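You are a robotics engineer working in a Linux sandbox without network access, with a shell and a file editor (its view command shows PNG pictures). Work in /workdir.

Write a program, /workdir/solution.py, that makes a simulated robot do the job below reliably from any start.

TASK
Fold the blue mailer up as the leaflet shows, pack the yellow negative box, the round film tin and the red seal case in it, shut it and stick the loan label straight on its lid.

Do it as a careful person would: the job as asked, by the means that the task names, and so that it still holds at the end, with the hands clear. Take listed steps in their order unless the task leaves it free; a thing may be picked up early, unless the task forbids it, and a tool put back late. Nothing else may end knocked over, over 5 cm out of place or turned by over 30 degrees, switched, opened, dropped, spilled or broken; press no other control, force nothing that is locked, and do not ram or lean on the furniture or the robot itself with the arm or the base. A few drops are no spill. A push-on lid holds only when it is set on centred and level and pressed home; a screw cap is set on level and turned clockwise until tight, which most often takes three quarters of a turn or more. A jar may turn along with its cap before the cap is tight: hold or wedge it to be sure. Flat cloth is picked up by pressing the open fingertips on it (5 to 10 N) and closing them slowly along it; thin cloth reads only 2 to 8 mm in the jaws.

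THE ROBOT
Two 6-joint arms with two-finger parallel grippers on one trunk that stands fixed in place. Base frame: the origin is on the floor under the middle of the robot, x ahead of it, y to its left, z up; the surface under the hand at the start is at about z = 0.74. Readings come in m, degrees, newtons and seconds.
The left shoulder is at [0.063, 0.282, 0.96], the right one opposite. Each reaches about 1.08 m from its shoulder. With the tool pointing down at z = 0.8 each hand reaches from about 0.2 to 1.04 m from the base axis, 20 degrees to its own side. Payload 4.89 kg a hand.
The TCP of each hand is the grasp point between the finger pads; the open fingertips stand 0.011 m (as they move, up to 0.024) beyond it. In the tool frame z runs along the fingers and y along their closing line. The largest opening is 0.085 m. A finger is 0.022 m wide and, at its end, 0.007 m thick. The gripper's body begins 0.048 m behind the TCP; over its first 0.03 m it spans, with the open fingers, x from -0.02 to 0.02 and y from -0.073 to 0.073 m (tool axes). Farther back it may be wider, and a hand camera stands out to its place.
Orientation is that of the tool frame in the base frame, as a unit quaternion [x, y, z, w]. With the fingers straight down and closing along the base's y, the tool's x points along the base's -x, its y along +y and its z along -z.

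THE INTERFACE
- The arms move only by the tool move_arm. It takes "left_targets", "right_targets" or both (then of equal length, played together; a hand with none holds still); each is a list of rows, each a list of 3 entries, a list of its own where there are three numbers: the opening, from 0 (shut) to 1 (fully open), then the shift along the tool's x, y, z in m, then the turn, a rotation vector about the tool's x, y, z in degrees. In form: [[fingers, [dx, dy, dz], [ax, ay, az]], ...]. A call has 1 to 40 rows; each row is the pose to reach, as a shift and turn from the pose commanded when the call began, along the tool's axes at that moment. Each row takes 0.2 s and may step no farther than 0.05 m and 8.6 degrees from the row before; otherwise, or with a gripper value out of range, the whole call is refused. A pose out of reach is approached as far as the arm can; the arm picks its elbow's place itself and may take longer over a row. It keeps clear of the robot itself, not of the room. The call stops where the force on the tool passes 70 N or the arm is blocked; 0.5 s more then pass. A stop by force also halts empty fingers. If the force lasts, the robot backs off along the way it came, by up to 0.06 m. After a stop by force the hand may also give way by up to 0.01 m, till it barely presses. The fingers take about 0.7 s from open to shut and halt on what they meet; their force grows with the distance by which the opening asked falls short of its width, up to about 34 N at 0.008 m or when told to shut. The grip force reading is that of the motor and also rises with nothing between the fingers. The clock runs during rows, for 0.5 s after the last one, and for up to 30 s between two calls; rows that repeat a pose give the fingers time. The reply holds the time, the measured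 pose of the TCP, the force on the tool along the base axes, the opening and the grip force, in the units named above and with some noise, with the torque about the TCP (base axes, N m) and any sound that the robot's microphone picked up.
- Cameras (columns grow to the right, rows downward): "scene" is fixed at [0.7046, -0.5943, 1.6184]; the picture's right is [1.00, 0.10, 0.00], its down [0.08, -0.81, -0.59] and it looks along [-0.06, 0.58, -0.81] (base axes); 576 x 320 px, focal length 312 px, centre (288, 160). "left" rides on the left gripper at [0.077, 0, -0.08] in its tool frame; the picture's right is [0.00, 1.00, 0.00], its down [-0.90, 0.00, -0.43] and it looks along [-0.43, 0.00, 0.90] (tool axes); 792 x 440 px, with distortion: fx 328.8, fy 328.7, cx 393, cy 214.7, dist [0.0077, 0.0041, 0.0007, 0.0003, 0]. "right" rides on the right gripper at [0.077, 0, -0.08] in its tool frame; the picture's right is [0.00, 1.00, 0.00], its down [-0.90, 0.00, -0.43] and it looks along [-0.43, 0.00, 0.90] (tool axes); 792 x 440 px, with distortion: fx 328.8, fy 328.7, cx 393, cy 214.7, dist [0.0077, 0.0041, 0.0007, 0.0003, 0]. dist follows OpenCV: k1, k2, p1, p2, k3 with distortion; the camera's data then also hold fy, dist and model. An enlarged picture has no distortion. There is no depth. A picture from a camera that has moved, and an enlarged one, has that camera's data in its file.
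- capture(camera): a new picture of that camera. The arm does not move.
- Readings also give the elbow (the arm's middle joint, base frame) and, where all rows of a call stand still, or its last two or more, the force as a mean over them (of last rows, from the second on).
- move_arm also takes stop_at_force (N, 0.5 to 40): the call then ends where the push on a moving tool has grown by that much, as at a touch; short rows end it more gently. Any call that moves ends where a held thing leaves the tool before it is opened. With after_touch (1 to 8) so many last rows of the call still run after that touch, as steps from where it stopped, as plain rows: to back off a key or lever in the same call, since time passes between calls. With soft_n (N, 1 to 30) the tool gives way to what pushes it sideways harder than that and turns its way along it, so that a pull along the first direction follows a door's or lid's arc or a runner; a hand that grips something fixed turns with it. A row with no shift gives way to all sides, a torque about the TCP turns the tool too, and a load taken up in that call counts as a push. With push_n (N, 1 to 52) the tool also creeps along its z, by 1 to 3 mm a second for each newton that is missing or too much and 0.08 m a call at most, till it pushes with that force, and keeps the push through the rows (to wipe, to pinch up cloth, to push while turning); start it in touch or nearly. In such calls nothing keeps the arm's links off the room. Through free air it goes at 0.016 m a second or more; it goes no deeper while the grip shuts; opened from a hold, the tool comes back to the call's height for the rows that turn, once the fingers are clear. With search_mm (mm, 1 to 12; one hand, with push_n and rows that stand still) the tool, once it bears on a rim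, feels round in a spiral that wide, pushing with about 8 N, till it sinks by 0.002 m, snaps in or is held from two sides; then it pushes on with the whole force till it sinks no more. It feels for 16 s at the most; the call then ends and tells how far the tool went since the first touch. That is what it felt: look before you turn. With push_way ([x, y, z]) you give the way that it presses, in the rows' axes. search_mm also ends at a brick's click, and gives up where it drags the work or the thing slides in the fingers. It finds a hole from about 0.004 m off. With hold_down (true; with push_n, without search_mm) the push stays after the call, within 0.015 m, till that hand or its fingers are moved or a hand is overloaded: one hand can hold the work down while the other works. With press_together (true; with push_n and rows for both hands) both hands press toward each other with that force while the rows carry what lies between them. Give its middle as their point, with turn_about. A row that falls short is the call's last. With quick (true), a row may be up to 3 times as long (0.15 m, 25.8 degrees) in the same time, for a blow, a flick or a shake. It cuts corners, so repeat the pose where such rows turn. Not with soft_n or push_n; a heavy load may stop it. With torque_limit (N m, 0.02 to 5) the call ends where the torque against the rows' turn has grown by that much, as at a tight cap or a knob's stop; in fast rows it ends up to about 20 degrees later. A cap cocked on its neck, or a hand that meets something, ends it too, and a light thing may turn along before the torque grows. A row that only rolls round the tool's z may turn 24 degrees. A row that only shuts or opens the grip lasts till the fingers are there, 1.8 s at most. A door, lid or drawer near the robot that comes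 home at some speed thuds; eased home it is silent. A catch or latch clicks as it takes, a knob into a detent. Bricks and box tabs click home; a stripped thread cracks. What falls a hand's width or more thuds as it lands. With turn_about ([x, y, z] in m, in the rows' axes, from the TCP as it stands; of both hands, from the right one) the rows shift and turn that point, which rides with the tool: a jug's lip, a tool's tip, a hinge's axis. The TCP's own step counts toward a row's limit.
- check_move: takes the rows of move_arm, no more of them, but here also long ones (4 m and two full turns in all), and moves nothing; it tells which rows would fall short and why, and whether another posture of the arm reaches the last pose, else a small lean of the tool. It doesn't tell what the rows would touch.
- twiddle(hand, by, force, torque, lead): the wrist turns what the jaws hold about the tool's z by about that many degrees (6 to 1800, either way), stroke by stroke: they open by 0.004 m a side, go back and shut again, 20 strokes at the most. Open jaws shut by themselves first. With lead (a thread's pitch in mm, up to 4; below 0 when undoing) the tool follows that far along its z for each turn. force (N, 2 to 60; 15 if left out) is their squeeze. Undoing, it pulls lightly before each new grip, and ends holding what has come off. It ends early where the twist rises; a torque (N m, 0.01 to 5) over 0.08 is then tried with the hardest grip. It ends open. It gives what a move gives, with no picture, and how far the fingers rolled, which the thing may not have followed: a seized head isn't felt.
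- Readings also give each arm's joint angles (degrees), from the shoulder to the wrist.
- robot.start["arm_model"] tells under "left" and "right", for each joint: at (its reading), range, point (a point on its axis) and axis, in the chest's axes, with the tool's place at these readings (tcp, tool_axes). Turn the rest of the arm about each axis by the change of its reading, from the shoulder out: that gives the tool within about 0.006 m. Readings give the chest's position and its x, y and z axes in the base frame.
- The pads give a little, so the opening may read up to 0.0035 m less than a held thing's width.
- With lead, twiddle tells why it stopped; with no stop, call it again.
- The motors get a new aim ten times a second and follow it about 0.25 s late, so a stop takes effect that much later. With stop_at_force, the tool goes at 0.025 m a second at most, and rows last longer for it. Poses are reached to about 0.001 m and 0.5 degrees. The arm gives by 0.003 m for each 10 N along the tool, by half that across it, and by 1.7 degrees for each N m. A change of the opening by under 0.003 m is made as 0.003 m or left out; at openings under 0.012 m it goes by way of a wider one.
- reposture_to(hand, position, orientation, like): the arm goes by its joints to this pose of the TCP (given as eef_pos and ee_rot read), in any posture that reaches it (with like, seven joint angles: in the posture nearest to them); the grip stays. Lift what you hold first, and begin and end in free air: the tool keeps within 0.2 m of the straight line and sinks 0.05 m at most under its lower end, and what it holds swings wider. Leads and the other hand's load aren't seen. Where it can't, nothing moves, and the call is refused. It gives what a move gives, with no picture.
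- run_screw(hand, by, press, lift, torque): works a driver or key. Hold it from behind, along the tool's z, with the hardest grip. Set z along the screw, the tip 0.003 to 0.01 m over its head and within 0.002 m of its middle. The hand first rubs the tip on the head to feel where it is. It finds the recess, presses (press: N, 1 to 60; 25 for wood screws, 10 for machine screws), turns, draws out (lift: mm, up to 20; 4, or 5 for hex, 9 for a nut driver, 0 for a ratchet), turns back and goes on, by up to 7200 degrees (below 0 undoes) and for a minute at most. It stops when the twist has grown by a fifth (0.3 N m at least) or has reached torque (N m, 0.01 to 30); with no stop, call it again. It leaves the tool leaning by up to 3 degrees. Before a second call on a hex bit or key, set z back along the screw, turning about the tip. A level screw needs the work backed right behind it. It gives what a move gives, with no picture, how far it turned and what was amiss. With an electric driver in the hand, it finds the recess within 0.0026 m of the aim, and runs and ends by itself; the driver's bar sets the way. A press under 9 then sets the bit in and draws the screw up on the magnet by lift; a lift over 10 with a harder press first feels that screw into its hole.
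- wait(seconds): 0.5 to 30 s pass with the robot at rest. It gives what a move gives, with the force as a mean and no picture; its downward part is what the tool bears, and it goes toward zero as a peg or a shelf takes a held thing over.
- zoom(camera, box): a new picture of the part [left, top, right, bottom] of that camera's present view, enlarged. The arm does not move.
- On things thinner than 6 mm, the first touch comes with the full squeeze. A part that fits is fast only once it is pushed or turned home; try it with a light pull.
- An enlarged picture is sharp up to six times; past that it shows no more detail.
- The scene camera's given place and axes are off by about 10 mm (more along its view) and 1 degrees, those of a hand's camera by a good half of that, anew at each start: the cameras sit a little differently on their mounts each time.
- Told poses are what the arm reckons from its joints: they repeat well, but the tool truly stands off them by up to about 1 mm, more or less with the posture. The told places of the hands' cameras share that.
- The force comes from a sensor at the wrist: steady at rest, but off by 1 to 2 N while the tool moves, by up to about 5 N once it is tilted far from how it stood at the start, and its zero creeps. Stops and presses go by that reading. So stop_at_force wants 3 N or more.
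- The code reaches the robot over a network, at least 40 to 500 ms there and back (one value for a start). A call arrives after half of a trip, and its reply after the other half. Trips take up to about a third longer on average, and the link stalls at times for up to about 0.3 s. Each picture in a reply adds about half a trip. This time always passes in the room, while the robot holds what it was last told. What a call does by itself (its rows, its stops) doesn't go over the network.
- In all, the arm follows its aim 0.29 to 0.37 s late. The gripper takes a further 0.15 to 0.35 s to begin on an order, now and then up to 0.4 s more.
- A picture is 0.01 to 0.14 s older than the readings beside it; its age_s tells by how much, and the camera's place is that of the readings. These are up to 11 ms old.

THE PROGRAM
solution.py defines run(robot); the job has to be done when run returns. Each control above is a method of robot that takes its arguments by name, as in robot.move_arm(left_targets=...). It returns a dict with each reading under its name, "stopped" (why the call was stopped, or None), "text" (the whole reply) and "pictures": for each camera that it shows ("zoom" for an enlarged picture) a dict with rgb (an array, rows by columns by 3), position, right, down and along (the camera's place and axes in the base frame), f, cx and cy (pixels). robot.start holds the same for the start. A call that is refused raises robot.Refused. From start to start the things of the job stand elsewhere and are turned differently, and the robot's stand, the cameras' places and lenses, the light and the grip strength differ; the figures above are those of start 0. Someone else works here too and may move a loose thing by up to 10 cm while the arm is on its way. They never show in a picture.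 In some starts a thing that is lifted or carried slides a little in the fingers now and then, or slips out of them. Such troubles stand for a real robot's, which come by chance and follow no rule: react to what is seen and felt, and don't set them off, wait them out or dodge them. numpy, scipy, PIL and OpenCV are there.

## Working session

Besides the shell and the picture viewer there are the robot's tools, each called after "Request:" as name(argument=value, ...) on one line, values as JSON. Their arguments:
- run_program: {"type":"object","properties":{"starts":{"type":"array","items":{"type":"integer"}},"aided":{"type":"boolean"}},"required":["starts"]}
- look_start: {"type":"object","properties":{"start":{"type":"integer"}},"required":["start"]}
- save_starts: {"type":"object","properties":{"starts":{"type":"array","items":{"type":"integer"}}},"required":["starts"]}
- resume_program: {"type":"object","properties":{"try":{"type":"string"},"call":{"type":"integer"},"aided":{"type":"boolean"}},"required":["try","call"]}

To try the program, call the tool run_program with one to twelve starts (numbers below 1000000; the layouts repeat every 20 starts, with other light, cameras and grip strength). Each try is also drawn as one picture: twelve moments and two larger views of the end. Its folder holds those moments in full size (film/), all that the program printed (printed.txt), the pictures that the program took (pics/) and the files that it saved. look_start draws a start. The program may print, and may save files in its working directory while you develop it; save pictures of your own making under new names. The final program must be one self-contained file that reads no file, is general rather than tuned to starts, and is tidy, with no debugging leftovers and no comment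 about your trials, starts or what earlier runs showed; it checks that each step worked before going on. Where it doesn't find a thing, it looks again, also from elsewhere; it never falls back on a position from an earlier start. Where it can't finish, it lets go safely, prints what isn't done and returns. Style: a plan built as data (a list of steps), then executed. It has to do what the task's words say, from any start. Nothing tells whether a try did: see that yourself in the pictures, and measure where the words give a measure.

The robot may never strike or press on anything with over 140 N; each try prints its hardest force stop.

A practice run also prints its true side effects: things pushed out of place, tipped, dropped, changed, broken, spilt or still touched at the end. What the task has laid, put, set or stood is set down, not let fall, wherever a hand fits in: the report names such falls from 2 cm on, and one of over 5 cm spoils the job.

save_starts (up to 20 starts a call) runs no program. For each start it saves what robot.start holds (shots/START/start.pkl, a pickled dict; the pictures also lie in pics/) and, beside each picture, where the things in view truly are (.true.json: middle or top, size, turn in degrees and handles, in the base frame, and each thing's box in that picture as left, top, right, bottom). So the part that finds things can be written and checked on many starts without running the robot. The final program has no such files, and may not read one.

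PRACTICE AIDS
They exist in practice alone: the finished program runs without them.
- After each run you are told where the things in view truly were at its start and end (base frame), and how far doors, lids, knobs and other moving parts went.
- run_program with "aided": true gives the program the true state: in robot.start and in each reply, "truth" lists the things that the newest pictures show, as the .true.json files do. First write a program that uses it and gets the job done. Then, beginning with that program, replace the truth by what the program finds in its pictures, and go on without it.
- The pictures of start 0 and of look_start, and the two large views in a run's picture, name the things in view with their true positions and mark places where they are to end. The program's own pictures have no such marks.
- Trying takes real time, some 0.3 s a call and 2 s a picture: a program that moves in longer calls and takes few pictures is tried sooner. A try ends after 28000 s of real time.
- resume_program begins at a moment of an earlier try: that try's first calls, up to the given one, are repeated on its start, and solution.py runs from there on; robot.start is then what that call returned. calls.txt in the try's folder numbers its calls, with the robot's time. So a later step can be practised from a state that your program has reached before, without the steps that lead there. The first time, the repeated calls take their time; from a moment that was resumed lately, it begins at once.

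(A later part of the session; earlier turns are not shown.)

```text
truly, at the end (base frame, m): blue mailer middle [0.551, -0.099, 0.741], turned -109.0 degrees; yellow negative box middle [0.67, 0.245, 0.753], turned -90.0 degrees; blue mailer inside top [0.555, -0.1, 0.743], turned -109.0 degrees; round film tin middle [0.589, 0.245, 0.753], turned -90.0 degrees; red seal case middle [0.508, 0.245, 0.753], turned -90.0 degrees; loan label middle [0.625, -0.392, 0.815], turned -126.0 degrees; pine loan tray middle [0.59, 0.245, 0.745], turned -90.0 degrees; blue mailer right back ear middle [0.595, -0.254, 0.741], turned to 0.0 degrees (shut 90.0, open 0.0); blue mailer back wall middle [0.639, -0.129, 0.741], turned to 0.0 degrees (shut 90.0, open 0.0); blue mailer right lid wing middle [0.687, -0.273, 0.741], turned to 0.0 degrees (shut 90.0, open 0.0); blue mailer right outer wall middle [0.506, -0.231, 0.741], turned to 0.0 degrees (shut 90.0, open 0.0); blue mailer left inner wall middle [0.619, 0.099, 0.741], turned to 0.0 degrees (shut 90.0, open 0.0); blue mailer lid middle [0.725, -0.159, 0.741], turned to 0.0 degrees (shut 90.0, open 0.0); blue mailer right wall top middle [0.494, -0.264, 0.741], turned to 0.0 degrees (shut 90.0, open 0.0); label feeder middle [0.655, -0.414, 0.777], turned -126.0 degrees; blue mailer left wall top middle [0.608, 0.067, 0.741], turned to 0.0 degrees (shut 90.0, open 0.0)
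truly, parts that move: blue mailer right outer wall turns from 90 (shut) to 0 (open) degrees: 0 at the start, 0 to 0 on the way, 0 at the end; blue mailer right wall top turns from 90 (shut) to 0 (open) degrees: 0 at the start, 0 to 0 on the way, 0 at the end; blue mailer right back ear turns from 90 (shut) to 0 (open) degrees: 0 at the start, 0 to 0 on the way, 0 at the end; blue mailer back wall turns from 90 (shut) to 0 (open) degrees: 0 at the start, 0 to 0 on the way, 0 at the end; blue mailer right front ear turns from 90 (shut) to 0 (open) degrees: -0 at the start, -0 to -0 on the way, -0 at the end; blue mailer front wall turns from 90 (shut) to 0 (open) degrees: 0 at the start, 0 to 0 on the way, 0 at the end; blue mailer right inner wall turns from 90 (shut) to 0 (open) degrees: 0 at the start, 0 to 0 on the way, 0 at the end; blue mailer left inner wall turns from 90 (shut) to 0 (open) degrees: 0 at the start, 0 to 0 on the way, 0 at the end
Traceback (most recent call last):
  File "solution.py", line 165, in run
    rig.go(left=looking((610, 210, 740), 500, 180, 5), right=looking((610, -210, 740), 500, 180, 5)); shot('wide', *HANDS)
                                                                                                      ~~~~^^^^^^^^^^^^^^^^
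  File "solution.py", line 164, in shot
    r = robot.capture(camera=h); log.append(dict(tag=tag, hand=h, pic=r['pictures'][h], truth=truth(r), pos=r[h+'_eef_pos'], rot=r[h+'_ee_rot']))
                                                                                                            ~^^^^^^^^^^^^^^
KeyError: 'left_eef_pos'

start 3: the program crashed; ended at 3 s after 2 calls; force stops 0; side effects: none; picture: runs/041_start3/film.png
truly, at the start (base frame, m): blue mailer middle [0.468, 0.039, 0.741], turned -101.0 degrees; yellow negative box middle [0.62, 0.395, 0.753], turned -90.0 degrees; blue mailer inside top [0.472, 0.038, 0.743], turned -101.0 degrees; round film tin middle [0.539, 0.395, 0.753], turned -90.0 degrees; red seal case middle [0.458, 0.395, 0.753], turned -90.0 degrees; loan label middle [0.574, -0.287, 0.815], turned -91.0 degrees; pine loan tray middle [0.54, 0.395, 0.745], turned -90.0 degrees; blue mailer back wall middle [0.56, 0.021, 0.741], turned to 0.0 degrees (shut 90.0, open 0.0); small yellow t-shirt middle [0.798, 0.553, 0.783], its own corners (two of the hem, then the upper outer ends) [[0.736, 0.565, 0.747], [0.815, 0.578, 0.747], [0.822, 0.485, 0.766], [0.743, 0.61, 0.746]], the middle of its top edge [0.889, 0.499, 0.746], 15% lying open; small linen hamper middle [0.795, 0.552, 0.785], turned -90.0 degrees; blue mailer lid middle [0.65, 0.004, 0.741], turned to 0.0 degrees (shut 90.0, open 0.0); blue mailer right back ear middle [0.534, -0.109, 0.741], turned to 0.0 degrees (shut 90.0, open 0.0); blue mailer right lid wing middle [0.628, -0.114, 0.741], turned to 0.0 degrees (shut 90.0, open 0.0); blue mailer right outer wall middle [0.442, -0.099, 0.741], turned to 0.0 degrees (shut 90.0, open 0.0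); blue mailer left back ear middle [0.583, 0.151, 0.741], turned to 0.0 degrees (shut 90.0, open 0.0); blue mailer left inner wall middle [0.508, 0.244, 0.741], turned to 0.0 degrees (shut 90.0, open 0.0)
truly, at the end (base frame, m): blue mailer middle [0.468, 0.039, 0.741], turned -101.0 degrees; yellow negative box middle [0.62, 0.395, 0.753], turned -90.0 degrees; blue mailer inside top [0.472, 0.038, 0.743], turned -101.0 degrees; round film tin middle [0.539, 0.395, 0.753], turned -90.0 degrees; red seal case middle [0.458, 0.395, 0.753], turned -90.0 degrees; loan label middle [0.574, -0.287, 0.815], turned -91.0 degrees; label feeder middle [0.611, -0.287, 0.777], turned -91.0 degrees; blue mailer left back ear middle [0.583, 0.151, 0.741], turned to 0.0 degrees (shut 90.0, open 0.0); blue mailer right lid wing middle [0.628, -0.114, 0.741], turned to 0.0 degrees (shut 90.0, open 0.0); blue mailer left lid wing middle [0.673, 0.122, 0.741], turned to 0.0 degrees (shut 90.0, open 0.0); blue mailer left inner wall middle [0.508, 0.244, 0.741], turned to 0.0 degrees (shut 90.0, open 0.0); blue mailer left wall top middle [0.501, 0.21, 0.741], turned to 0.0 degrees (shut 90.0, open 0.0); blue mailer left outer wall middle [0.495, 0.176, 0.741], turned to 0.0 degrees (shut 90.0, open 0.0); blue mailer right back ear middle [0.534, -0.109, 0.741], turned to 0.0 degrees (shut 90.0, open 0.0); blue mailer right inner wall middle [0.429, -0.167, 0.741], turned to 0.0 degrees (shut 90.0, open 0.0); blue mailer right wall top middle [0.436, -0.133, 0.741], turned to 0.0 degrees (shut 90.0, open 0.0)
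truly, parts that move: blue mailer back wall turns from 90 (shut) to 0 (open) degrees: 0 at the start, 0 to 0 on the way, 0 at the end; blue mailer lid turns from 90 (shut) to 0 (open) degrees: 0 at the start, 0 to 0 on the way, 0 at the end; blue mailer right back ear turns from 90 (shut) to 0 (open) degrees: 0 at the start, 0 to 0 on the way, 0 at the end; blue mailer right lid wing turns from 90 (shut) to 0 (open) degrees: 0 at the start, 0 to 0 on the way, 0 at the end; blue mailer right outer wall turns from 90 (shut) to 0 (open) degrees: 0 at the start, 0 to 0 on the way, 0 at the end; blue mailer left back ear turns from 90 (shut) to 0 (open) degrees: 0 at the start, 0 to 0 on the way, 0 at the end; blue mailer left inner wall turns from 90 (shut) to 0 (open) degrees: 0 at the start, 0 to 0 on the way, 0 at the end; blue mailer left lid wing turns from 90 (shut) to 0 (open) degrees: 0 at the start, 0 to 0 on the way, 0 at the end
Traceback (most recent call last):
  File "solution.py", line 165, in run
    rig.go(left=looking((610, 210, 740), 500, 180, 5), right=looking((610, -210, 740), 500, 180, 5)); shot('wide', *HANDS)
                                                                                                      ~~~~^^^^^^^^^^^^^^^^
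  File "solution.py", line 164, in shot
    r = robot.capture(camera=h); log.append(dict(tag=tag, hand=h, pic=r['pictures'][h], truth=truth(r), pos=r[h+'_eef_pos'], rot=r[h+'_ee_rot']))
                                                                                                            ~^^^^^^^^^^^^^^
KeyError: 'left_eef_pos'

start 4: the program crashed; ended at 3 s after 2 calls; force stops 0; side effects: none; picture: runs/041_start4/film.png
truly, at the start (base frame, m): blue mailer middle [0.612, 0.018, 0.741], turned -60.0 degrees; yellow negative box middle [0.67, 0.345, 0.753], turned -90.0 degrees; blue mailer inside top [0.615, 0.02, 0.743], turned -60.0 degrees; round film tin middle [0.589, 0.345, 0.753], turned -90.0 degrees; red seal case middle [0.508, 0.345, 0.753], turned -90.0 degrees; loan label middle [0.579, -0.391, 0.815], turned -71.0 degrees; blue mailer front wall middle [0.531, -0.028, 0.741], turned to 0.0 degrees (shut 90.0, open 0.0); blue mailer right front ear middle [0.599, -0.142, 0.741], turned to -0.0 degrees (shut 90.0, open 0.0); blue mailer right outer wall middle [0.682, -0.103, 0.741], turned to 0.0 degrees (shut 90.0, open 0.0); blue mailer right wall top middle [0.7, -0.133, 0.741], turned to 0.0 degrees (shut 90.0, open 0.0); blue mailer right inner wall middle [0.717, -0.162, 0.741], turned to 0.0 degrees (shut 90.0, open 0.0); blue mailer left front ear middle [0.466, 0.087, 0.741], turned to -0.0 degrees (shut 90.0, open 0.0); pine loan tray middle [0.59, 0.345, 0.745], turned -90.0 degrees; blue mailer back wall middle [0.692, 0.065, 0.741], turned to -0.0 degrees (shut 90.0, open 0.0); blue mailer right back ear middle [0.757, -0.05, 0.741], turned to 0.0 degrees (shut 90.0, open 0.0); small yellow t-shirt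 middle [0.849, 0.503, 0.783], its own corners (two of the hem, then the upper outer ends) [[0.786, 0.515, 0.747], [0.865, 0.527, 0.747], [0.872, 0.435, 0.766], [0.793, 0.56, 0.746]], the middle of its top edge [0.94, 0.448, 0.746], 15% lying open
truly, at the end (base frame, m): blue mailer middle [0.612, 0.018, 0.741], turned -60.0 degrees; yellow negative box middle [0.67, 0.345, 0.753], turned -90.0 degrees; blue mailer inside top [0.615, 0.02, 0.743], turned -60.0 degrees; round film tin middle [0.589, 0.345, 0.753], turned -90.0 degrees; red seal case middle [0.508, 0.345, 0.753], turned -90.0 degrees; loan label middle [0.579, -0.391, 0.815], turned -71.0 degrees; blue mailer left back ear middle [0.624, 0.179, 0.741], turned to 0.0 degrees (shut 90.0, open 0.0); label feeder middle [0.614, -0.379, 0.777], turned -71.0 degrees; blue mailer right front ear middle [0.599, -0.142, 0.741], turned to -0.0 degrees (shut 90.0, open 0.0); blue mailer left wall top middle [0.524, 0.17, 0.741], turned to 0.0 degrees (shut 90.0, open 0.0); blue mailer left outer wall middle [0.541, 0.139, 0.741], turned to 0.0 degrees (shut 90.0, open 0.0); blue mailer left lid wing middle [0.711, 0.216, 0.741], turned to 0.0 degrees (shut 90.0, open 0.0); blue mailer left inner wall middle [0.506, 0.199, 0.741], turned to 0.0 degrees (shut 90.0, open 0.0); blue mailer right inner wall middle [0.717, -0.162, 0.741], turned to 0.0 degrees (shut 90.0, open 0.0); blue mailer right wall top middle [0.7, -0.133, 0.741], turned to 0.0 degrees (shut 90.0, open 0.0); blue mailer right outer wall middle [0.682, -0.103, 0.741], turned to 0.0 degrees (shut 90.0, open 0.0)
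truly, parts that move: blue mailer front wall turns from 90 (shut) to 0 (open) degrees: 0 at the start, 0 to 0 on the way, 0 at the end; blue mailer right front ear turns from 90 (shut) to 0 (open) degrees: -0 at the start, -0 to -0 on the way, -0 at the end; blue mailer right outer wall turns from 90 (shut) to 0 (open) degrees: 0 at the start, 0 to 0 on the way, 0 at the end; blue mailer right wall top turns from 90 (shut) to 0 (open) degrees: 0 at the start, 0 to 0 on the way, 0 at the end; blue mailer right inner wall turns from 90 (shut) to 0 (open) degrees: 0 at the start, 0 to 0 on the way, 0 at the end; blue mailer left front ear turns from 90 (shut) to 0 (open) degrees: -0 at the start, -0 to -0 on the way, -0 at the end; blue mailer back wall turns from 90 (shut) to 0 (open) degrees: -0 at the start, -0 to -0 on the way, -0 at the end; blue mailer right back ear turns from 90 (shut) to 0 (open) degrees: 0 at the start, 0 to 0 on the way, 0 at the end
Traceback (most recent call last):
  File "solution.py", line 165, in run
    rig.go(left=looking((610, 210, 740), 500, 180, 5), right=looking((610, -210, 740), 500, 180, 5)); shot('wide', *HANDS)
                                                                                                      ~~~~^^^^^^^^^^^^^^^^
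  File "solution.py", line 164, in shot
    r = robot.capture(camera=h); log.append(dict(tag=tag, hand=h, pic=r['pictures'][h], truth=truth(r), pos=r[h+'_eef_pos'], rot=r[h+'_ee_rot']))
                                                                                                            ~^^^^^^^^^^^^^^
KeyError: 'left_eef_pos'

start 5: the program crashed; ended at 3 s after 2 calls; force stops 0; side effects: none; picture: runs/041_start5/film.png
truly, at the start (base frame, m): blue mailer middle [0.672, 0.007, 0.741], turned -107.0 degrees; yellow negative box middle [0.653, 0.436, 0.753], turned 54.0 degrees; blue mailer inside top [0.676, 0.005, 0.743], turned -107.0 degrees; round film tin middle [0.719, 0.388, 0.753], turned 54.0 degrees; red seal case middle [0.784, 0.341, 0.753], turned 54.0 degrees; loan label middle [0.737, -0.332, 0.815], turned -88.0 degrees; blue mailer right outer wall middle [0.63, -0.127, 0.741], turned to 0.0 degrees (shut 90.0, open 0.0); blue mailer right wall top middle [0.62, -0.16, 0.741], turned to 0.0 degrees (shut 90.0, open 0.0); blue mailer right inner wall middle [0.61, -0.193, 0.741], turned to 0.0 degrees (shut 90.0, open 0.0); blue mailer right front ear middle [0.545, -0.092, 0.741], turned to -0.0 degrees (shut 90.0, open 0.0); blue mailer right back ear middle [0.72, -0.147, 0.741], turned to 0.0 degrees (shut 90.0, open 0.0); blue mailer front wall middle [0.584, 0.034, 0.741], turned to 0.0 degrees (shut 90.0, open 0.0); blue mailer back wall middle [0.761, -0.021, 0.741], turned to 0.0 degrees (shut 90.0, open 0.0); pine loan tray middle [0.718, 0.389, 0.745], turned 54.0 degrees; blue mailer right lid wing middle [0.813, -0.164, 0.741], turned to 0.0 degrees (shut 90.0, open 0.0); label feeder middle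 [0.774, -0.331, 0.777], turned -88.0 degrees
truly, at the end (base frame, m): blue mailer middle [0.672, 0.007, 0.741], turned -107.0 degrees; yellow negative box middle [0.653, 0.436, 0.753], turned 54.0 degrees; blue mailer inside top [0.676, 0.005, 0.743], turned -107.0 degrees; round film tin middle [0.719, 0.388, 0.753], turned 54.0 degrees; red seal case middle [0.784, 0.341, 0.753], turned 54.0 degrees; loan label middle [0.737, -0.332, 0.815], turned -88.0 degrees; blue mailer right inner wall middle [0.61, -0.193, 0.741], turned to 0.0 degrees (shut 90.0, open 0.0); blue mailer left front ear middle [0.624, 0.16, 0.741], turned to -0.0 degrees (shut 90.0, open 0.0); blue mailer right wall top middle [0.62, -0.16, 0.741], turned to 0.0 degrees (shut 90.0, open 0.0); blue mailer right outer wall middle [0.63, -0.127, 0.741], turned to 0.0 degrees (shut 90.0, open 0.0); blue mailer left wall top middle [0.725, 0.173, 0.741], turned to 0.0 degrees (shut 90.0, open 0.0); label feeder middle [0.774, -0.331, 0.777], turned -88.0 degrees; blue mailer left inner wall middle [0.735, 0.206, 0.741], turned to 0.0 degrees (shut 90.0, open 0.0); blue mailer left outer wall middle [0.714, 0.14, 0.741], turned to 0.0 degrees (shut 90.0, open 0.0); blue mailer right back ear middle [0.72, -0.147, 0.741], turned to 0.0 degrees (shut 90.0, open 0.0); blue mailer right front ear middle [0.545, -0.092, 0.741], turned to -0.0 degrees (shut 90.0, open 0.0)
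truly, parts that move: blue mailer right outer wall turns from 90 (shut) to 0 (open) degrees: 0 at the start, 0 to 0 on the way, 0 at the end; blue mailer right wall top turns from 90 (shut) to 0 (open) degrees: 0 at the start, 0 to 0 on the way, 0 at the end; blue mailer right inner wall turns from 90 (shut) to 0 (open) degrees: 0 at the start, 0 to 0 on the way, 0 at the end; blue mailer right front ear turns from 90 (shut) to 0 (open) degrees: -0 at the start, -0 to -0 on the way, -0 at the end; blue mailer right back ear turns from 90 (shut) to 0 (open) degrees: 0 at the start, 0 to 0 on the way, 0 at the end; blue mailer front wall turns from 90 (shut) to 0 (open) degrees: 0 at the start, 0 to 0 on the way, 0 at the end; blue mailer back wall turns from 90 (shut) to 0 (open) degrees: 0 at the start, 0 to 0 on the way, 0 at the end; blue mailer right lid wing turns from 90 (shut) to 0 (open) degrees: 0 at the start, 0 to 0 on the way, 0 at the end
Traceback (most recent call last):
  File "solution.py", line 165, in run
    rig.go(left=looking((610, 210, 740), 500, 180, 5), right=looking((610, -210, 740), 500, 180, 5)); shot('wide', *HANDS)
                                                                                                      ~~~~^^^^^^^^^^^^^^^^
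  File "solution.py", line 164, in shot
    r = robot.capture(camera=h); log.append(dict(tag=tag, hand=h, pic=r['pictures'][h], truth=truth(r), pos=r[h+'_eef_pos'], rot=r[h+'_ee_rot']))
                                                                                                            ~^^^^^^^^^^^^^^
KeyError: 'left_eef_pos'

start 6: the program crashed; ended at 3 s after 2 calls; force stops 0; side effects: none; picture: runs/041_start6/film.png
truly, at the start (base frame, m): blue mailer middle [0.654, -0.052, 0.741], turned -94.0 degrees; yellow negative box middle [0.72, 0.295, 0.753], turned -90.0 degrees; blue mailer inside top [0.658, -0.052, 0.743], turned -94.0 degrees; round film tin middle [0.639, 0.295, 0.753], turned -90.0 degrees; red seal case middle [0.558, 0.295, 0.753], turned -90.0 degrees; loan label middle [0.679, -0.428, 0.815], turned -93.0 degrees; blue mailer right outer wall middle [0.645, -0.191, 0.741], turned to 0.0 degrees (shut 90.0, open 0.0); blue mailer right wall top middle [0.642, -0.226, 0.741], turned to 0.0 degrees (shut 90.0, open 0.0); blue mailer right back ear middle [0.737, -0.19, 0.741], turned to 0.0 degrees (shut 90.0, open 0.0); blue mailer right inner wall middle [0.64, -0.26, 0.741], turned to 0.0 degrees (shut 90.0, open 0.0); blue mailer right front ear middle [0.554, -0.178, 0.741], turned to -0.0 degrees (shut 90.0, open 0.0); pine loan tray middle [0.64, 0.295, 0.745], turned -90.0 degrees; blue mailer back wall middle [0.747, -0.058, 0.741], turned to 0.0 degrees (shut 90.0, open 0.0); blue mailer front wall middle [0.561, -0.046, 0.741], turned to 0.0 degrees (shut 90.0, open 0.0); blue mailer right lid wing middle [0.831, -0.184, 0.741], turned to 0.0 degrees (shut 90.0, open 0.0); blue mailer lid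 middle [0.838, -0.064, 0.741], turned to 0.0 degrees (shut 90.0, open 0.0)
truly, at the end (base frame, m): blue mailer middle [0.654, -0.052, 0.741], turned -94.0 degrees; yellow negative box middle [0.72, 0.295, 0.753], turned -90.0 degrees; blue mailer inside top [0.658, -0.052, 0.743], turned -94.0 degrees; round film tin middle [0.639, 0.295, 0.753], turned -90.0 degrees; red seal case middle [0.558, 0.295, 0.753], turned -90.0 degrees; loan label middle [0.679, -0.428, 0.815], turned -93.0 degrees; blue mailer right wall top middle [0.642, -0.226, 0.741], turned to 0.0 degrees (shut 90.0, open 0.0); blue mailer right outer wall middle [0.645, -0.191, 0.741], turned to 0.0 degrees (shut 90.0, open 0.0); blue mailer right inner wall middle [0.64, -0.26, 0.741], turned to 0.0 degrees (shut 90.0, open 0.0); blue mailer right front ear middle [0.554, -0.178, 0.741], turned to -0.0 degrees (shut 90.0, open 0.0); blue mailer left inner wall middle [0.668, 0.157, 0.741], turned to 0.0 degrees (shut 90.0, open 0.0); pine loan tray middle [0.64, 0.295, 0.745], turned -90.0 degrees; blue mailer left wall top middle [0.666, 0.123, 0.741], turned to 0.0 degrees (shut 90.0, open 0.0); blue mailer right back ear middle [0.737, -0.19, 0.741], turned to 0.0 degrees (shut 90.0, open 0.0); blue mailer left front ear middle [0.571, 0.086, 0.741], turned to -0.0 degrees (shut 90.0, open 0.0); blue mailer left outer wall middle [0.663, 0.088, 0.741], turned to 0.0 degrees (shut 90.0, open 0.0)
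truly, parts that move: blue mailer right outer wall turns from 90 (shut) to 0 (open) degrees: 0 at the start, 0 to 0 on the way, 0 at the end; blue mailer right wall top turns from 90 (shut) to 0 (open) degrees: 0 at the start, 0 to 0 on the way, 0 at the end; blue mailer right back ear turns from 90 (shut) to 0 (open) degrees: 0 at the start, 0 to 0 on the way, 0 at the end; blue mailer right inner wall turns from 90 (shut) to 0 (open) degrees: 0 at the start, 0 to 0 on the way, 0 at the end; blue mailer right front ear turns from 90 (shut) to 0 (open) degrees: -0 at the start, -0 to -0 on the way, -0 at the end; blue mailer back wall turns from 90 (shut) to 0 (open) degrees: 0 at the start, 0 to 0 on the way, 0 at the end; blue mailer front wall turns from 90 (shut) to 0 (open) degrees: 0 at the start, 0 to 0 on the way, 0 at the end; blue mailer right lid wing turns from 90 (shut) to 0 (open) degrees: 0 at the start, 0 to 0 on the way, 0 at the end
Traceback (most recent call last):
  File "solution.py", line 165, in run
    rig.go(left=looking((610, 210, 740), 500, 180, 5), right=looking((610, -210, 740), 500, 180, 5)); shot('wide', *HANDS)
                                                                                                      ~~~~^^^^^^^^^^^^^^^^
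  File "solution.py", line 164, in shot
    r = robot.capture(camera=h); log.append(dict(tag=tag, hand=h, pic=r['pictures'][h], truth=truth(r), pos=r[h+'_eef_pos'], rot=r[h+'_ee_rot']))
                                                                                                            ~^^^^^^^^^^^^^^
KeyError: 'left_eef_pos'

start 7: the program crashed; ended at 2 s after 2 calls; force stops 0; side effects: none; picture: runs/041_start7/film.png
truly, at the start (base frame, m): blue mailer middle [0.617, -0.091, 0.741], turned -64.0 degrees; yellow negative box middle [0.72, 0.295, 0.753], turned -90.0 degrees; blue mailer inside top [0.62, -0.09, 0.743], turned -64.0 degrees; round film tin middle [0.639, 0.295, 0.753], turned -90.0 degrees; red seal case middle [0.558, 0.295, 0.753], turned -90.0 degrees; loan label middle [0.655, -0.434, 0.815], turned -78.0 degrees; blue mailer right front ear middle [0.591, -0.251, 0.741], turned to -0.0 degrees (shut 90.0, open 0.0); blue mailer front wall middle [0.533, -0.132, 0.741], turned to 0.0 degrees (shut 90.0, open 0.0); blue mailer right outer wall middle [0.677, -0.218, 0.741], turned to 0.0 degrees (shut 90.0, open 0.0); blue mailer right wall top middle [0.693, -0.249, 0.741], turned to 0.0 degrees (shut 90.0, open 0.0); blue mailer right inner wall middle [0.707, -0.28, 0.741], turned to 0.0 degrees (shut 90.0, open 0.0); blue mailer right back ear middle [0.757, -0.171, 0.741], turned to 0.0 degrees (shut 90.0, open 0.0); label feeder middle [0.691, -0.426, 0.777], turned -78.0 degrees; blue mailer back wall middle [0.701, -0.051, 0.741], turned to 0.0 degrees (shut 90.0, open 0.0); blue mailer left front ear middle [0.477, -0.012, 0.741], turned to -0.0 degrees (shut 90.0, open 0.0); pine loan tray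 middle [0.64, 0.295, 0.745], turned -90.0 degrees
truly, at the end (base frame, m): blue mailer middle [0.617, -0.091, 0.741], turned -64.0 degrees; yellow negative box middle [0.72, 0.295, 0.753], turned -90.0 degrees; blue mailer inside top [0.62, -0.09, 0.743], turned -64.0 degrees; round film tin middle [0.639, 0.295, 0.753], turned -90.0 degrees; red seal case middle [0.558, 0.295, 0.753], turned -90.0 degrees; loan label middle [0.655, -0.434, 0.815], turned -78.0 degrees; blue mailer right front ear middle [0.591, -0.251, 0.741], turned to -0.0 degrees (shut 90.0, open 0.0); blue mailer right outer wall middle [0.677, -0.218, 0.741], turned to 0.0 degrees (shut 90.0, open 0.0); pine loan tray middle [0.64, 0.295, 0.745], turned -90.0 degrees; blue mailer right wall top middle [0.693, -0.249, 0.741], turned to 0.0 degrees (shut 90.0, open 0.0); blue mailer front wall middle [0.533, -0.132, 0.741], turned to 0.0 degrees (shut 90.0, open 0.0); blue mailer right inner wall middle [0.707, -0.28, 0.741], turned to 0.0 degrees (shut 90.0, open 0.0); blue mailer left inner wall middle [0.526, 0.097, 0.741], turned to 0.0 degrees (shut 90.0, open 0.0); blue mailer left back ear middle [0.642, 0.068, 0.741], turned to 0.0 degrees (shut 90.0, open 0.0); blue mailer right back ear middle [0.757, -0.171, 0.741], turned to 0.0 degrees (shut 90.0, open 0.0); blue mailer left wall top middle [0.541, 0.066, 0.741], turned to 0.0 degrees (shut 90.0, open 0.0)
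truly, parts that move: blue mailer right front ear turns from 90 (shut) to 0 (open) degrees: -0 at the start, -0 to -0 on the way, -0 at the end; blue mailer front wall turns from 90 (shut) to 0 (open) degrees: 0 at the start, 0 to 0 on the way, 0 at the end; blue mailer right outer wall turns from 90 (shut) to 0 (open) degrees: 0 at the start, 0 to 0 on the way, 0 at the end; blue mailer right wall top turns from 90 (shut) to 0 (open) degrees: 0 at the start, 0 to 0 on the way, 0 at the end; blue mailer right inner wall turns from 90 (shut) to 0 (open) degrees: 0 at the start, 0 to 0 on the way, 0 at the end; blue mailer right back ear turns from 90 (shut) to 0 (open) degrees: 0 at the start, 0 to 0 on the way, 0 at the end; blue mailer back wall turns from 90 (shut) to 0 (open) degrees: 0 at the start, 0 to 0 on the way, 0 at the end; blue mailer left front ear turns from 90 (shut) to 0 (open) degrees: -0 at the start, -0 to -0 on the way, -0 at the end
Traceback (most recent call last):
  File "solution.py", line 165, in run
    rig.go(left=looking((610, 210, 740), 500, 180, 5), right=looking((610, -210, 740), 500, 180, 5)); shot('wide', *HANDS)
                                                                                                      ~~~~^^^^^^^^^^^^^^^^
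  File "solution.py", line 164, in shot
    r = robot.capture(camera=h); log.append(dict(tag=tag, hand=h, pic=r['pictures'][h], truth=truth(r), pos=r[h+'_eef_pos'], rot=r[h+'_ee_rot']))
                                                                                                            ~^^^^^^^^^^^^^^
KeyError: 'left_eef_pos'

start 8: the program crashed; ended at 2 s after 2 calls; force stops 0; side effects: none; picture: runs/041_start8/film.png
truly, at the start (base frame, m): blue mailer middle [0.539, -0.015, 0.741], turned -111.0 degrees; yellow negative box middle [0.67, 0.345, 0.753], turned -90.0 degrees; blue mailer inside top [0.542, -0.016, 0.743], turned -111.0 degrees; round film tin middle [0.589, 0.345, 0.753], turned -90.0 degrees; red seal case middle [0.508, 0.345, 0.753], turned -90.0 degrees; loan label middle [0.619, -0.337, 0.815], turned -83.0 degrees; pine loan tray middle [0.59, 0.345, 0.745], turned -90.0 degrees; blue mailer left inner wall middle [0.614, 0.18, 0.741], turned to 0.0 degrees (shut 90.0, open 0.0); blue mailer right back ear middle [0.576, -0.172, 0.741], turned to 0.0 degrees (shut 90.0, open 0.0); blue mailer right outer wall middle [0.488, -0.145, 0.741], turned to 0.0 degrees (shut 90.0, open 0.0); blue mailer left wall top middle [0.602, 0.148, 0.741], turned to 0.0 degrees (shut 90.0, open 0.0); blue mailer left front ear middle [0.501, 0.142, 0.741], turned to -0.0 degrees (shut 90.0, open 0.0); blue mailer right wall top middle [0.475, -0.178, 0.741], turned to 0.0 degrees (shut 90.0, open 0.0); blue mailer right inner wall middle [0.463, -0.21, 0.741], turned to 0.0 degrees (shut 90.0, open 0.0); blue mailer left outer wall middle [0.589, 0.116, 0.741], turned to 0.0 degrees (shut 90.0, open 0.0); blue mailer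 back wall middle [0.625, -0.049, 0.741], turned to 0.0 degrees (shut 90.0, open 0.0)
truly, at the end (base frame, m): blue mailer middle [0.539, -0.015, 0.741], turned -111.0 degrees; yellow negative box middle [0.67, 0.345, 0.753], turned -90.0 degrees; blue mailer inside top [0.542, -0.016, 0.743], turned -111.0 degrees; round film tin middle [0.589, 0.345, 0.753], turned -90.0 degrees; red seal case middle [0.508, 0.345, 0.753], turned -90.0 degrees; loan label middle [0.619, -0.337, 0.815], turned -83.0 degrees; label feeder middle [0.656, -0.333, 0.777], turned -83.0 degrees; blue mailer left inner wall middle [0.614, 0.18, 0.741], turned to 0.0 degrees (shut 90.0, open 0.0); blue mailer right back ear middle [0.576, -0.172, 0.741], turned to 0.0 degrees (shut 90.0, open 0.0); blue mailer left wall top middle [0.602, 0.148, 0.741], turned to 0.0 degrees (shut 90.0, open 0.0); blue mailer right lid wing middle [0.668, -0.194, 0.741], turned to 0.0 degrees (shut 90.0, open 0.0); blue mailer left outer wall middle [0.589, 0.116, 0.741], turned to 0.0 degrees (shut 90.0, open 0.0); blue mailer left front ear middle [0.501, 0.142, 0.741], turned to -0.0 degrees (shut 90.0, open 0.0); pine loan tray middle [0.59, 0.345, 0.745], turned -90.0 degrees; blue mailer right outer wall middle [0.488, -0.145, 0.741], turned to 0.0 degrees (shut 90.0, open 0.0); blue mailer right wall top middle [0.475, -0.178, 0.741], turned to 0.0 degrees (shut 90.0, open 0.0)
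truly, parts that move: blue mailer left inner wall turns from 90 (shut) to 0 (open) degrees: 0 at the start, 0 to 0 on the way, 0 at the end; blue mailer right back ear turns from 90 (shut) to 0 (open) degrees: 0 at the start, 0 to 0 on the way, 0 at the end; blue mailer right outer wall turns from 90 (shut) to 0 (open) degrees: 0 at the start, 0 to 0 on the way, 0 at the end; blue mailer left wall top turns from 90 (shut) to 0 (open) degrees: 0 at the start, 0 to 0 on the way, 0 at the end; blue mailer left front ear turns from 90 (shut) to 0 (open) degrees: -0 at the start, -0 to -0 on the way, -0 at the end; blue mailer right wall top turns from 90 (shut) to 0 (open) degrees: 0 at the start, 0 to 0 on the way, 0 at the end; blue mailer right inner wall turns from 90 (shut) to 0 (open) degrees: 0 at the start, 0 to 0 on the way, 0 at the end; blue mailer left outer wall turns from 90 (shut) to 0 (open) degrees: 0 at the start, 0 to 0 on the way, 0 at the end
Traceback (most recent call last):
  File "solution.py", line 165, in run
    rig.go(left=looking((610, 210, 740), 500, 180, 5), right=looking((610, -210, 740), 500, 180, 5)); shot('wide', *HANDS)
                                                                                                      ~~~~^^^^^^^^^^^^^^^^
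  File "solution.py", line 164, in shot
    r = robot.capture(camera=h); log.append(dict(tag=tag, hand=h, pic=r['pictures'][h], truth=truth(r), pos=r[h+'_eef_pos'], rot=r[h+'_ee_rot']))
                                                                                                            ~^^^^^^^^^^^^^^
KeyError: 'left_eef_pos'

start 9: the program crashed; ended at 2 s after 2 calls; force stops 0; side effects: none; picture: runs/041_start9/film.png
truly, at the start (base frame, m): blue mailer middle [0.568, -0.066, 0.741], turned -131.0 degrees; yellow negative box middle [0.547, 0.42, 0.753], turned -31.0 degrees; blue mailer inside top [0.571, -0.068, 0.743], turned -131.0 degrees; round film tin middle [0.505, 0.35, 0.753], turned -31.0 degrees; red seal case middle [0.464, 0.281, 0.753], turned -31.0 degrees; loan label middle [0.582, -0.382, 0.815], turned -94.0 degrees; small yellow t-shirt middle [0.799, 0.453, 0.783], its own corners (two of the hem, then the upper outer ends) [[0.736, 0.465, 0.747], [0.815, 0.477, 0.747], [0.822, 0.385, 0.766], [0.743, 0.51, 0.746]], the middle of its top edge [0.89, 0.399, 0.746], 15% lying open; small linen hamper middle [0.795, 0.452, 0.785], turned -90.0 degrees; pine loan tray middle [0.506, 0.351, 0.745], turned -31.0 degrees; blue mailer right outer wall middle [0.476, -0.171, 0.741], turned to 0.0 degrees (shut 90.0, open 0.0); blue mailer right back ear middle [0.55, -0.226, 0.741], turned to 0.0 degrees (shut 90.0, open 0.0); blue mailer back wall middle [0.638, -0.127, 0.741], turned to -0.0 degrees (shut 90.0, open 0.0); blue mailer right wall top middle [0.453, -0.197, 0.741], turned to 0.0 degrees (shut 90.0, open 0.0); blue mailer right front ear middle [0.412, -0.105, 0.741], turned to -0.0 degrees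 (shut 90.0, open 0.0); blue mailer front wall middle [0.499, -0.004, 0.741], turned to 0.0 degrees (shut 90.0, open 0.0); blue mailer right inner wall middle [0.43, -0.223, 0.741], turned to 0.0 degrees (shut 90.0, open 0.0)
truly, at the end (base frame, m): blue mailer middle [0.568, -0.066, 0.741], turned -131.0 degrees; yellow negative box middle [0.547, 0.42, 0.753], turned -31.0 degrees; blue mailer inside top [0.571, -0.068, 0.743], turned -131.0 degrees; round film tin middle [0.505, 0.35, 0.753], turned -31.0 degrees; red seal case middle [0.464, 0.281, 0.753], turned -31.0 degrees; loan label middle [0.582, -0.382, 0.815], turned -94.0 degrees; label feeder middle [0.619, -0.385, 0.777], turned -94.0 degrees; blue mailer right back ear middle [0.55, -0.226, 0.741], turned to 0.0 degrees (shut 90.0, open 0.0); blue mailer right lid wing middle [0.628, -0.278, 0.741], turned to 0.0 degrees (shut 90.0, open 0.0); blue mailer back wall middle [0.638, -0.127, 0.741], turned to -0.0 degrees (shut 90.0, open 0.0); blue mailer lid middle [0.707, -0.187, 0.741], turned to 0.0 degrees (shut 90.0, open 0.0); blue mailer left front ear middle [0.587, 0.094, 0.741], turned to -0.0 degrees (shut 90.0, open 0.0); blue mailer right outer wall middle [0.476, -0.171, 0.741], turned to 0.0 degrees (shut 90.0, open 0.0); blue mailer left inner wall middle [0.706, 0.092, 0.741], turned to 0.0 degrees (shut 90.0, open 0.0); blue mailer right wall top middle [0.453, -0.197, 0.741], turned to 0.0 degrees (shut 90.0, open 0.0); blue mailer left wall top middle [0.684, 0.066, 0.741], turned to 0.0 degrees (shut 90.0, open 0.0)
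truly, parts that move: blue mailer right outer wall turns from 90 (shut) to 0 (open) degrees: 0 at the start, 0 to 0 on the way, 0 at the end; blue mailer right back ear turns from 90 (shut) to 0 (open) degrees: 0 at the start, 0 to 0 on the way, 0 at the end; blue mailer back wall turns from 90 (shut) to 0 (open) degrees: -0 at the start, -0 to -0 on the way, -0 at the end; blue mailer right wall top turns from 90 (shut) to 0 (open) degrees: 0 at the start, 0 to 0 on the way, 0 at the end; blue mailer right front ear turns from 90 (shut) to 0 (open) degrees: -0 at the start, -0 to -0 on the way, -0 at the end; blue mailer front wall turns from 90 (shut) to 0 (open) degrees: 0 at the start, 0 to 0 on the way, 0 at the end; blue mailer right inner wall turns from 90 (shut) to 0 (open) degrees: 0 at the start, 0 to 0 on the way, 0 at the end; blue mailer right lid wing turns from 90 (shut) to 0 (open) degrees: 0 at the start, 0 to 0 on the way, 0 at the end
Traceback (most recent call last):
  File "solution.py", line 165, in run
    rig.go(left=looking((610, 210, 740), 500, 180, 5), right=looking((610, -210, 740), 500, 180, 5)); shot('wide', *HANDS)
                                                                                                      ~~~~^^^^^^^^^^^^^^^^
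  File "solution.py", line 164, in shot
    r = robot.capture(camera=h); log.append(dict(tag=tag, hand=h, pic=r['pictures'][h], truth=truth(r), pos=r[h+'_eef_pos'], rot=r[h+'_ee_rot']))
                                                                                                            ~^^^^^^^^^^^^^^
KeyError: 'left_eef_pos'
```

```bash
cd /workdir; ls; wc -l dev/*.py
```

```text
dev
pics
runs
shots
solution.py
start0
view
  133 dev/core.py
   47 dev/label.py
   24 dev/lay.py
   94 dev/lib0.py
   48 dev/lid.py
  120 dev/model.py
   17 dev/mont.py
   26 dev/pack.py
   16 dev/rect.py
   31 dev/srch.py
  149 dev/walls.py
  705 total
```

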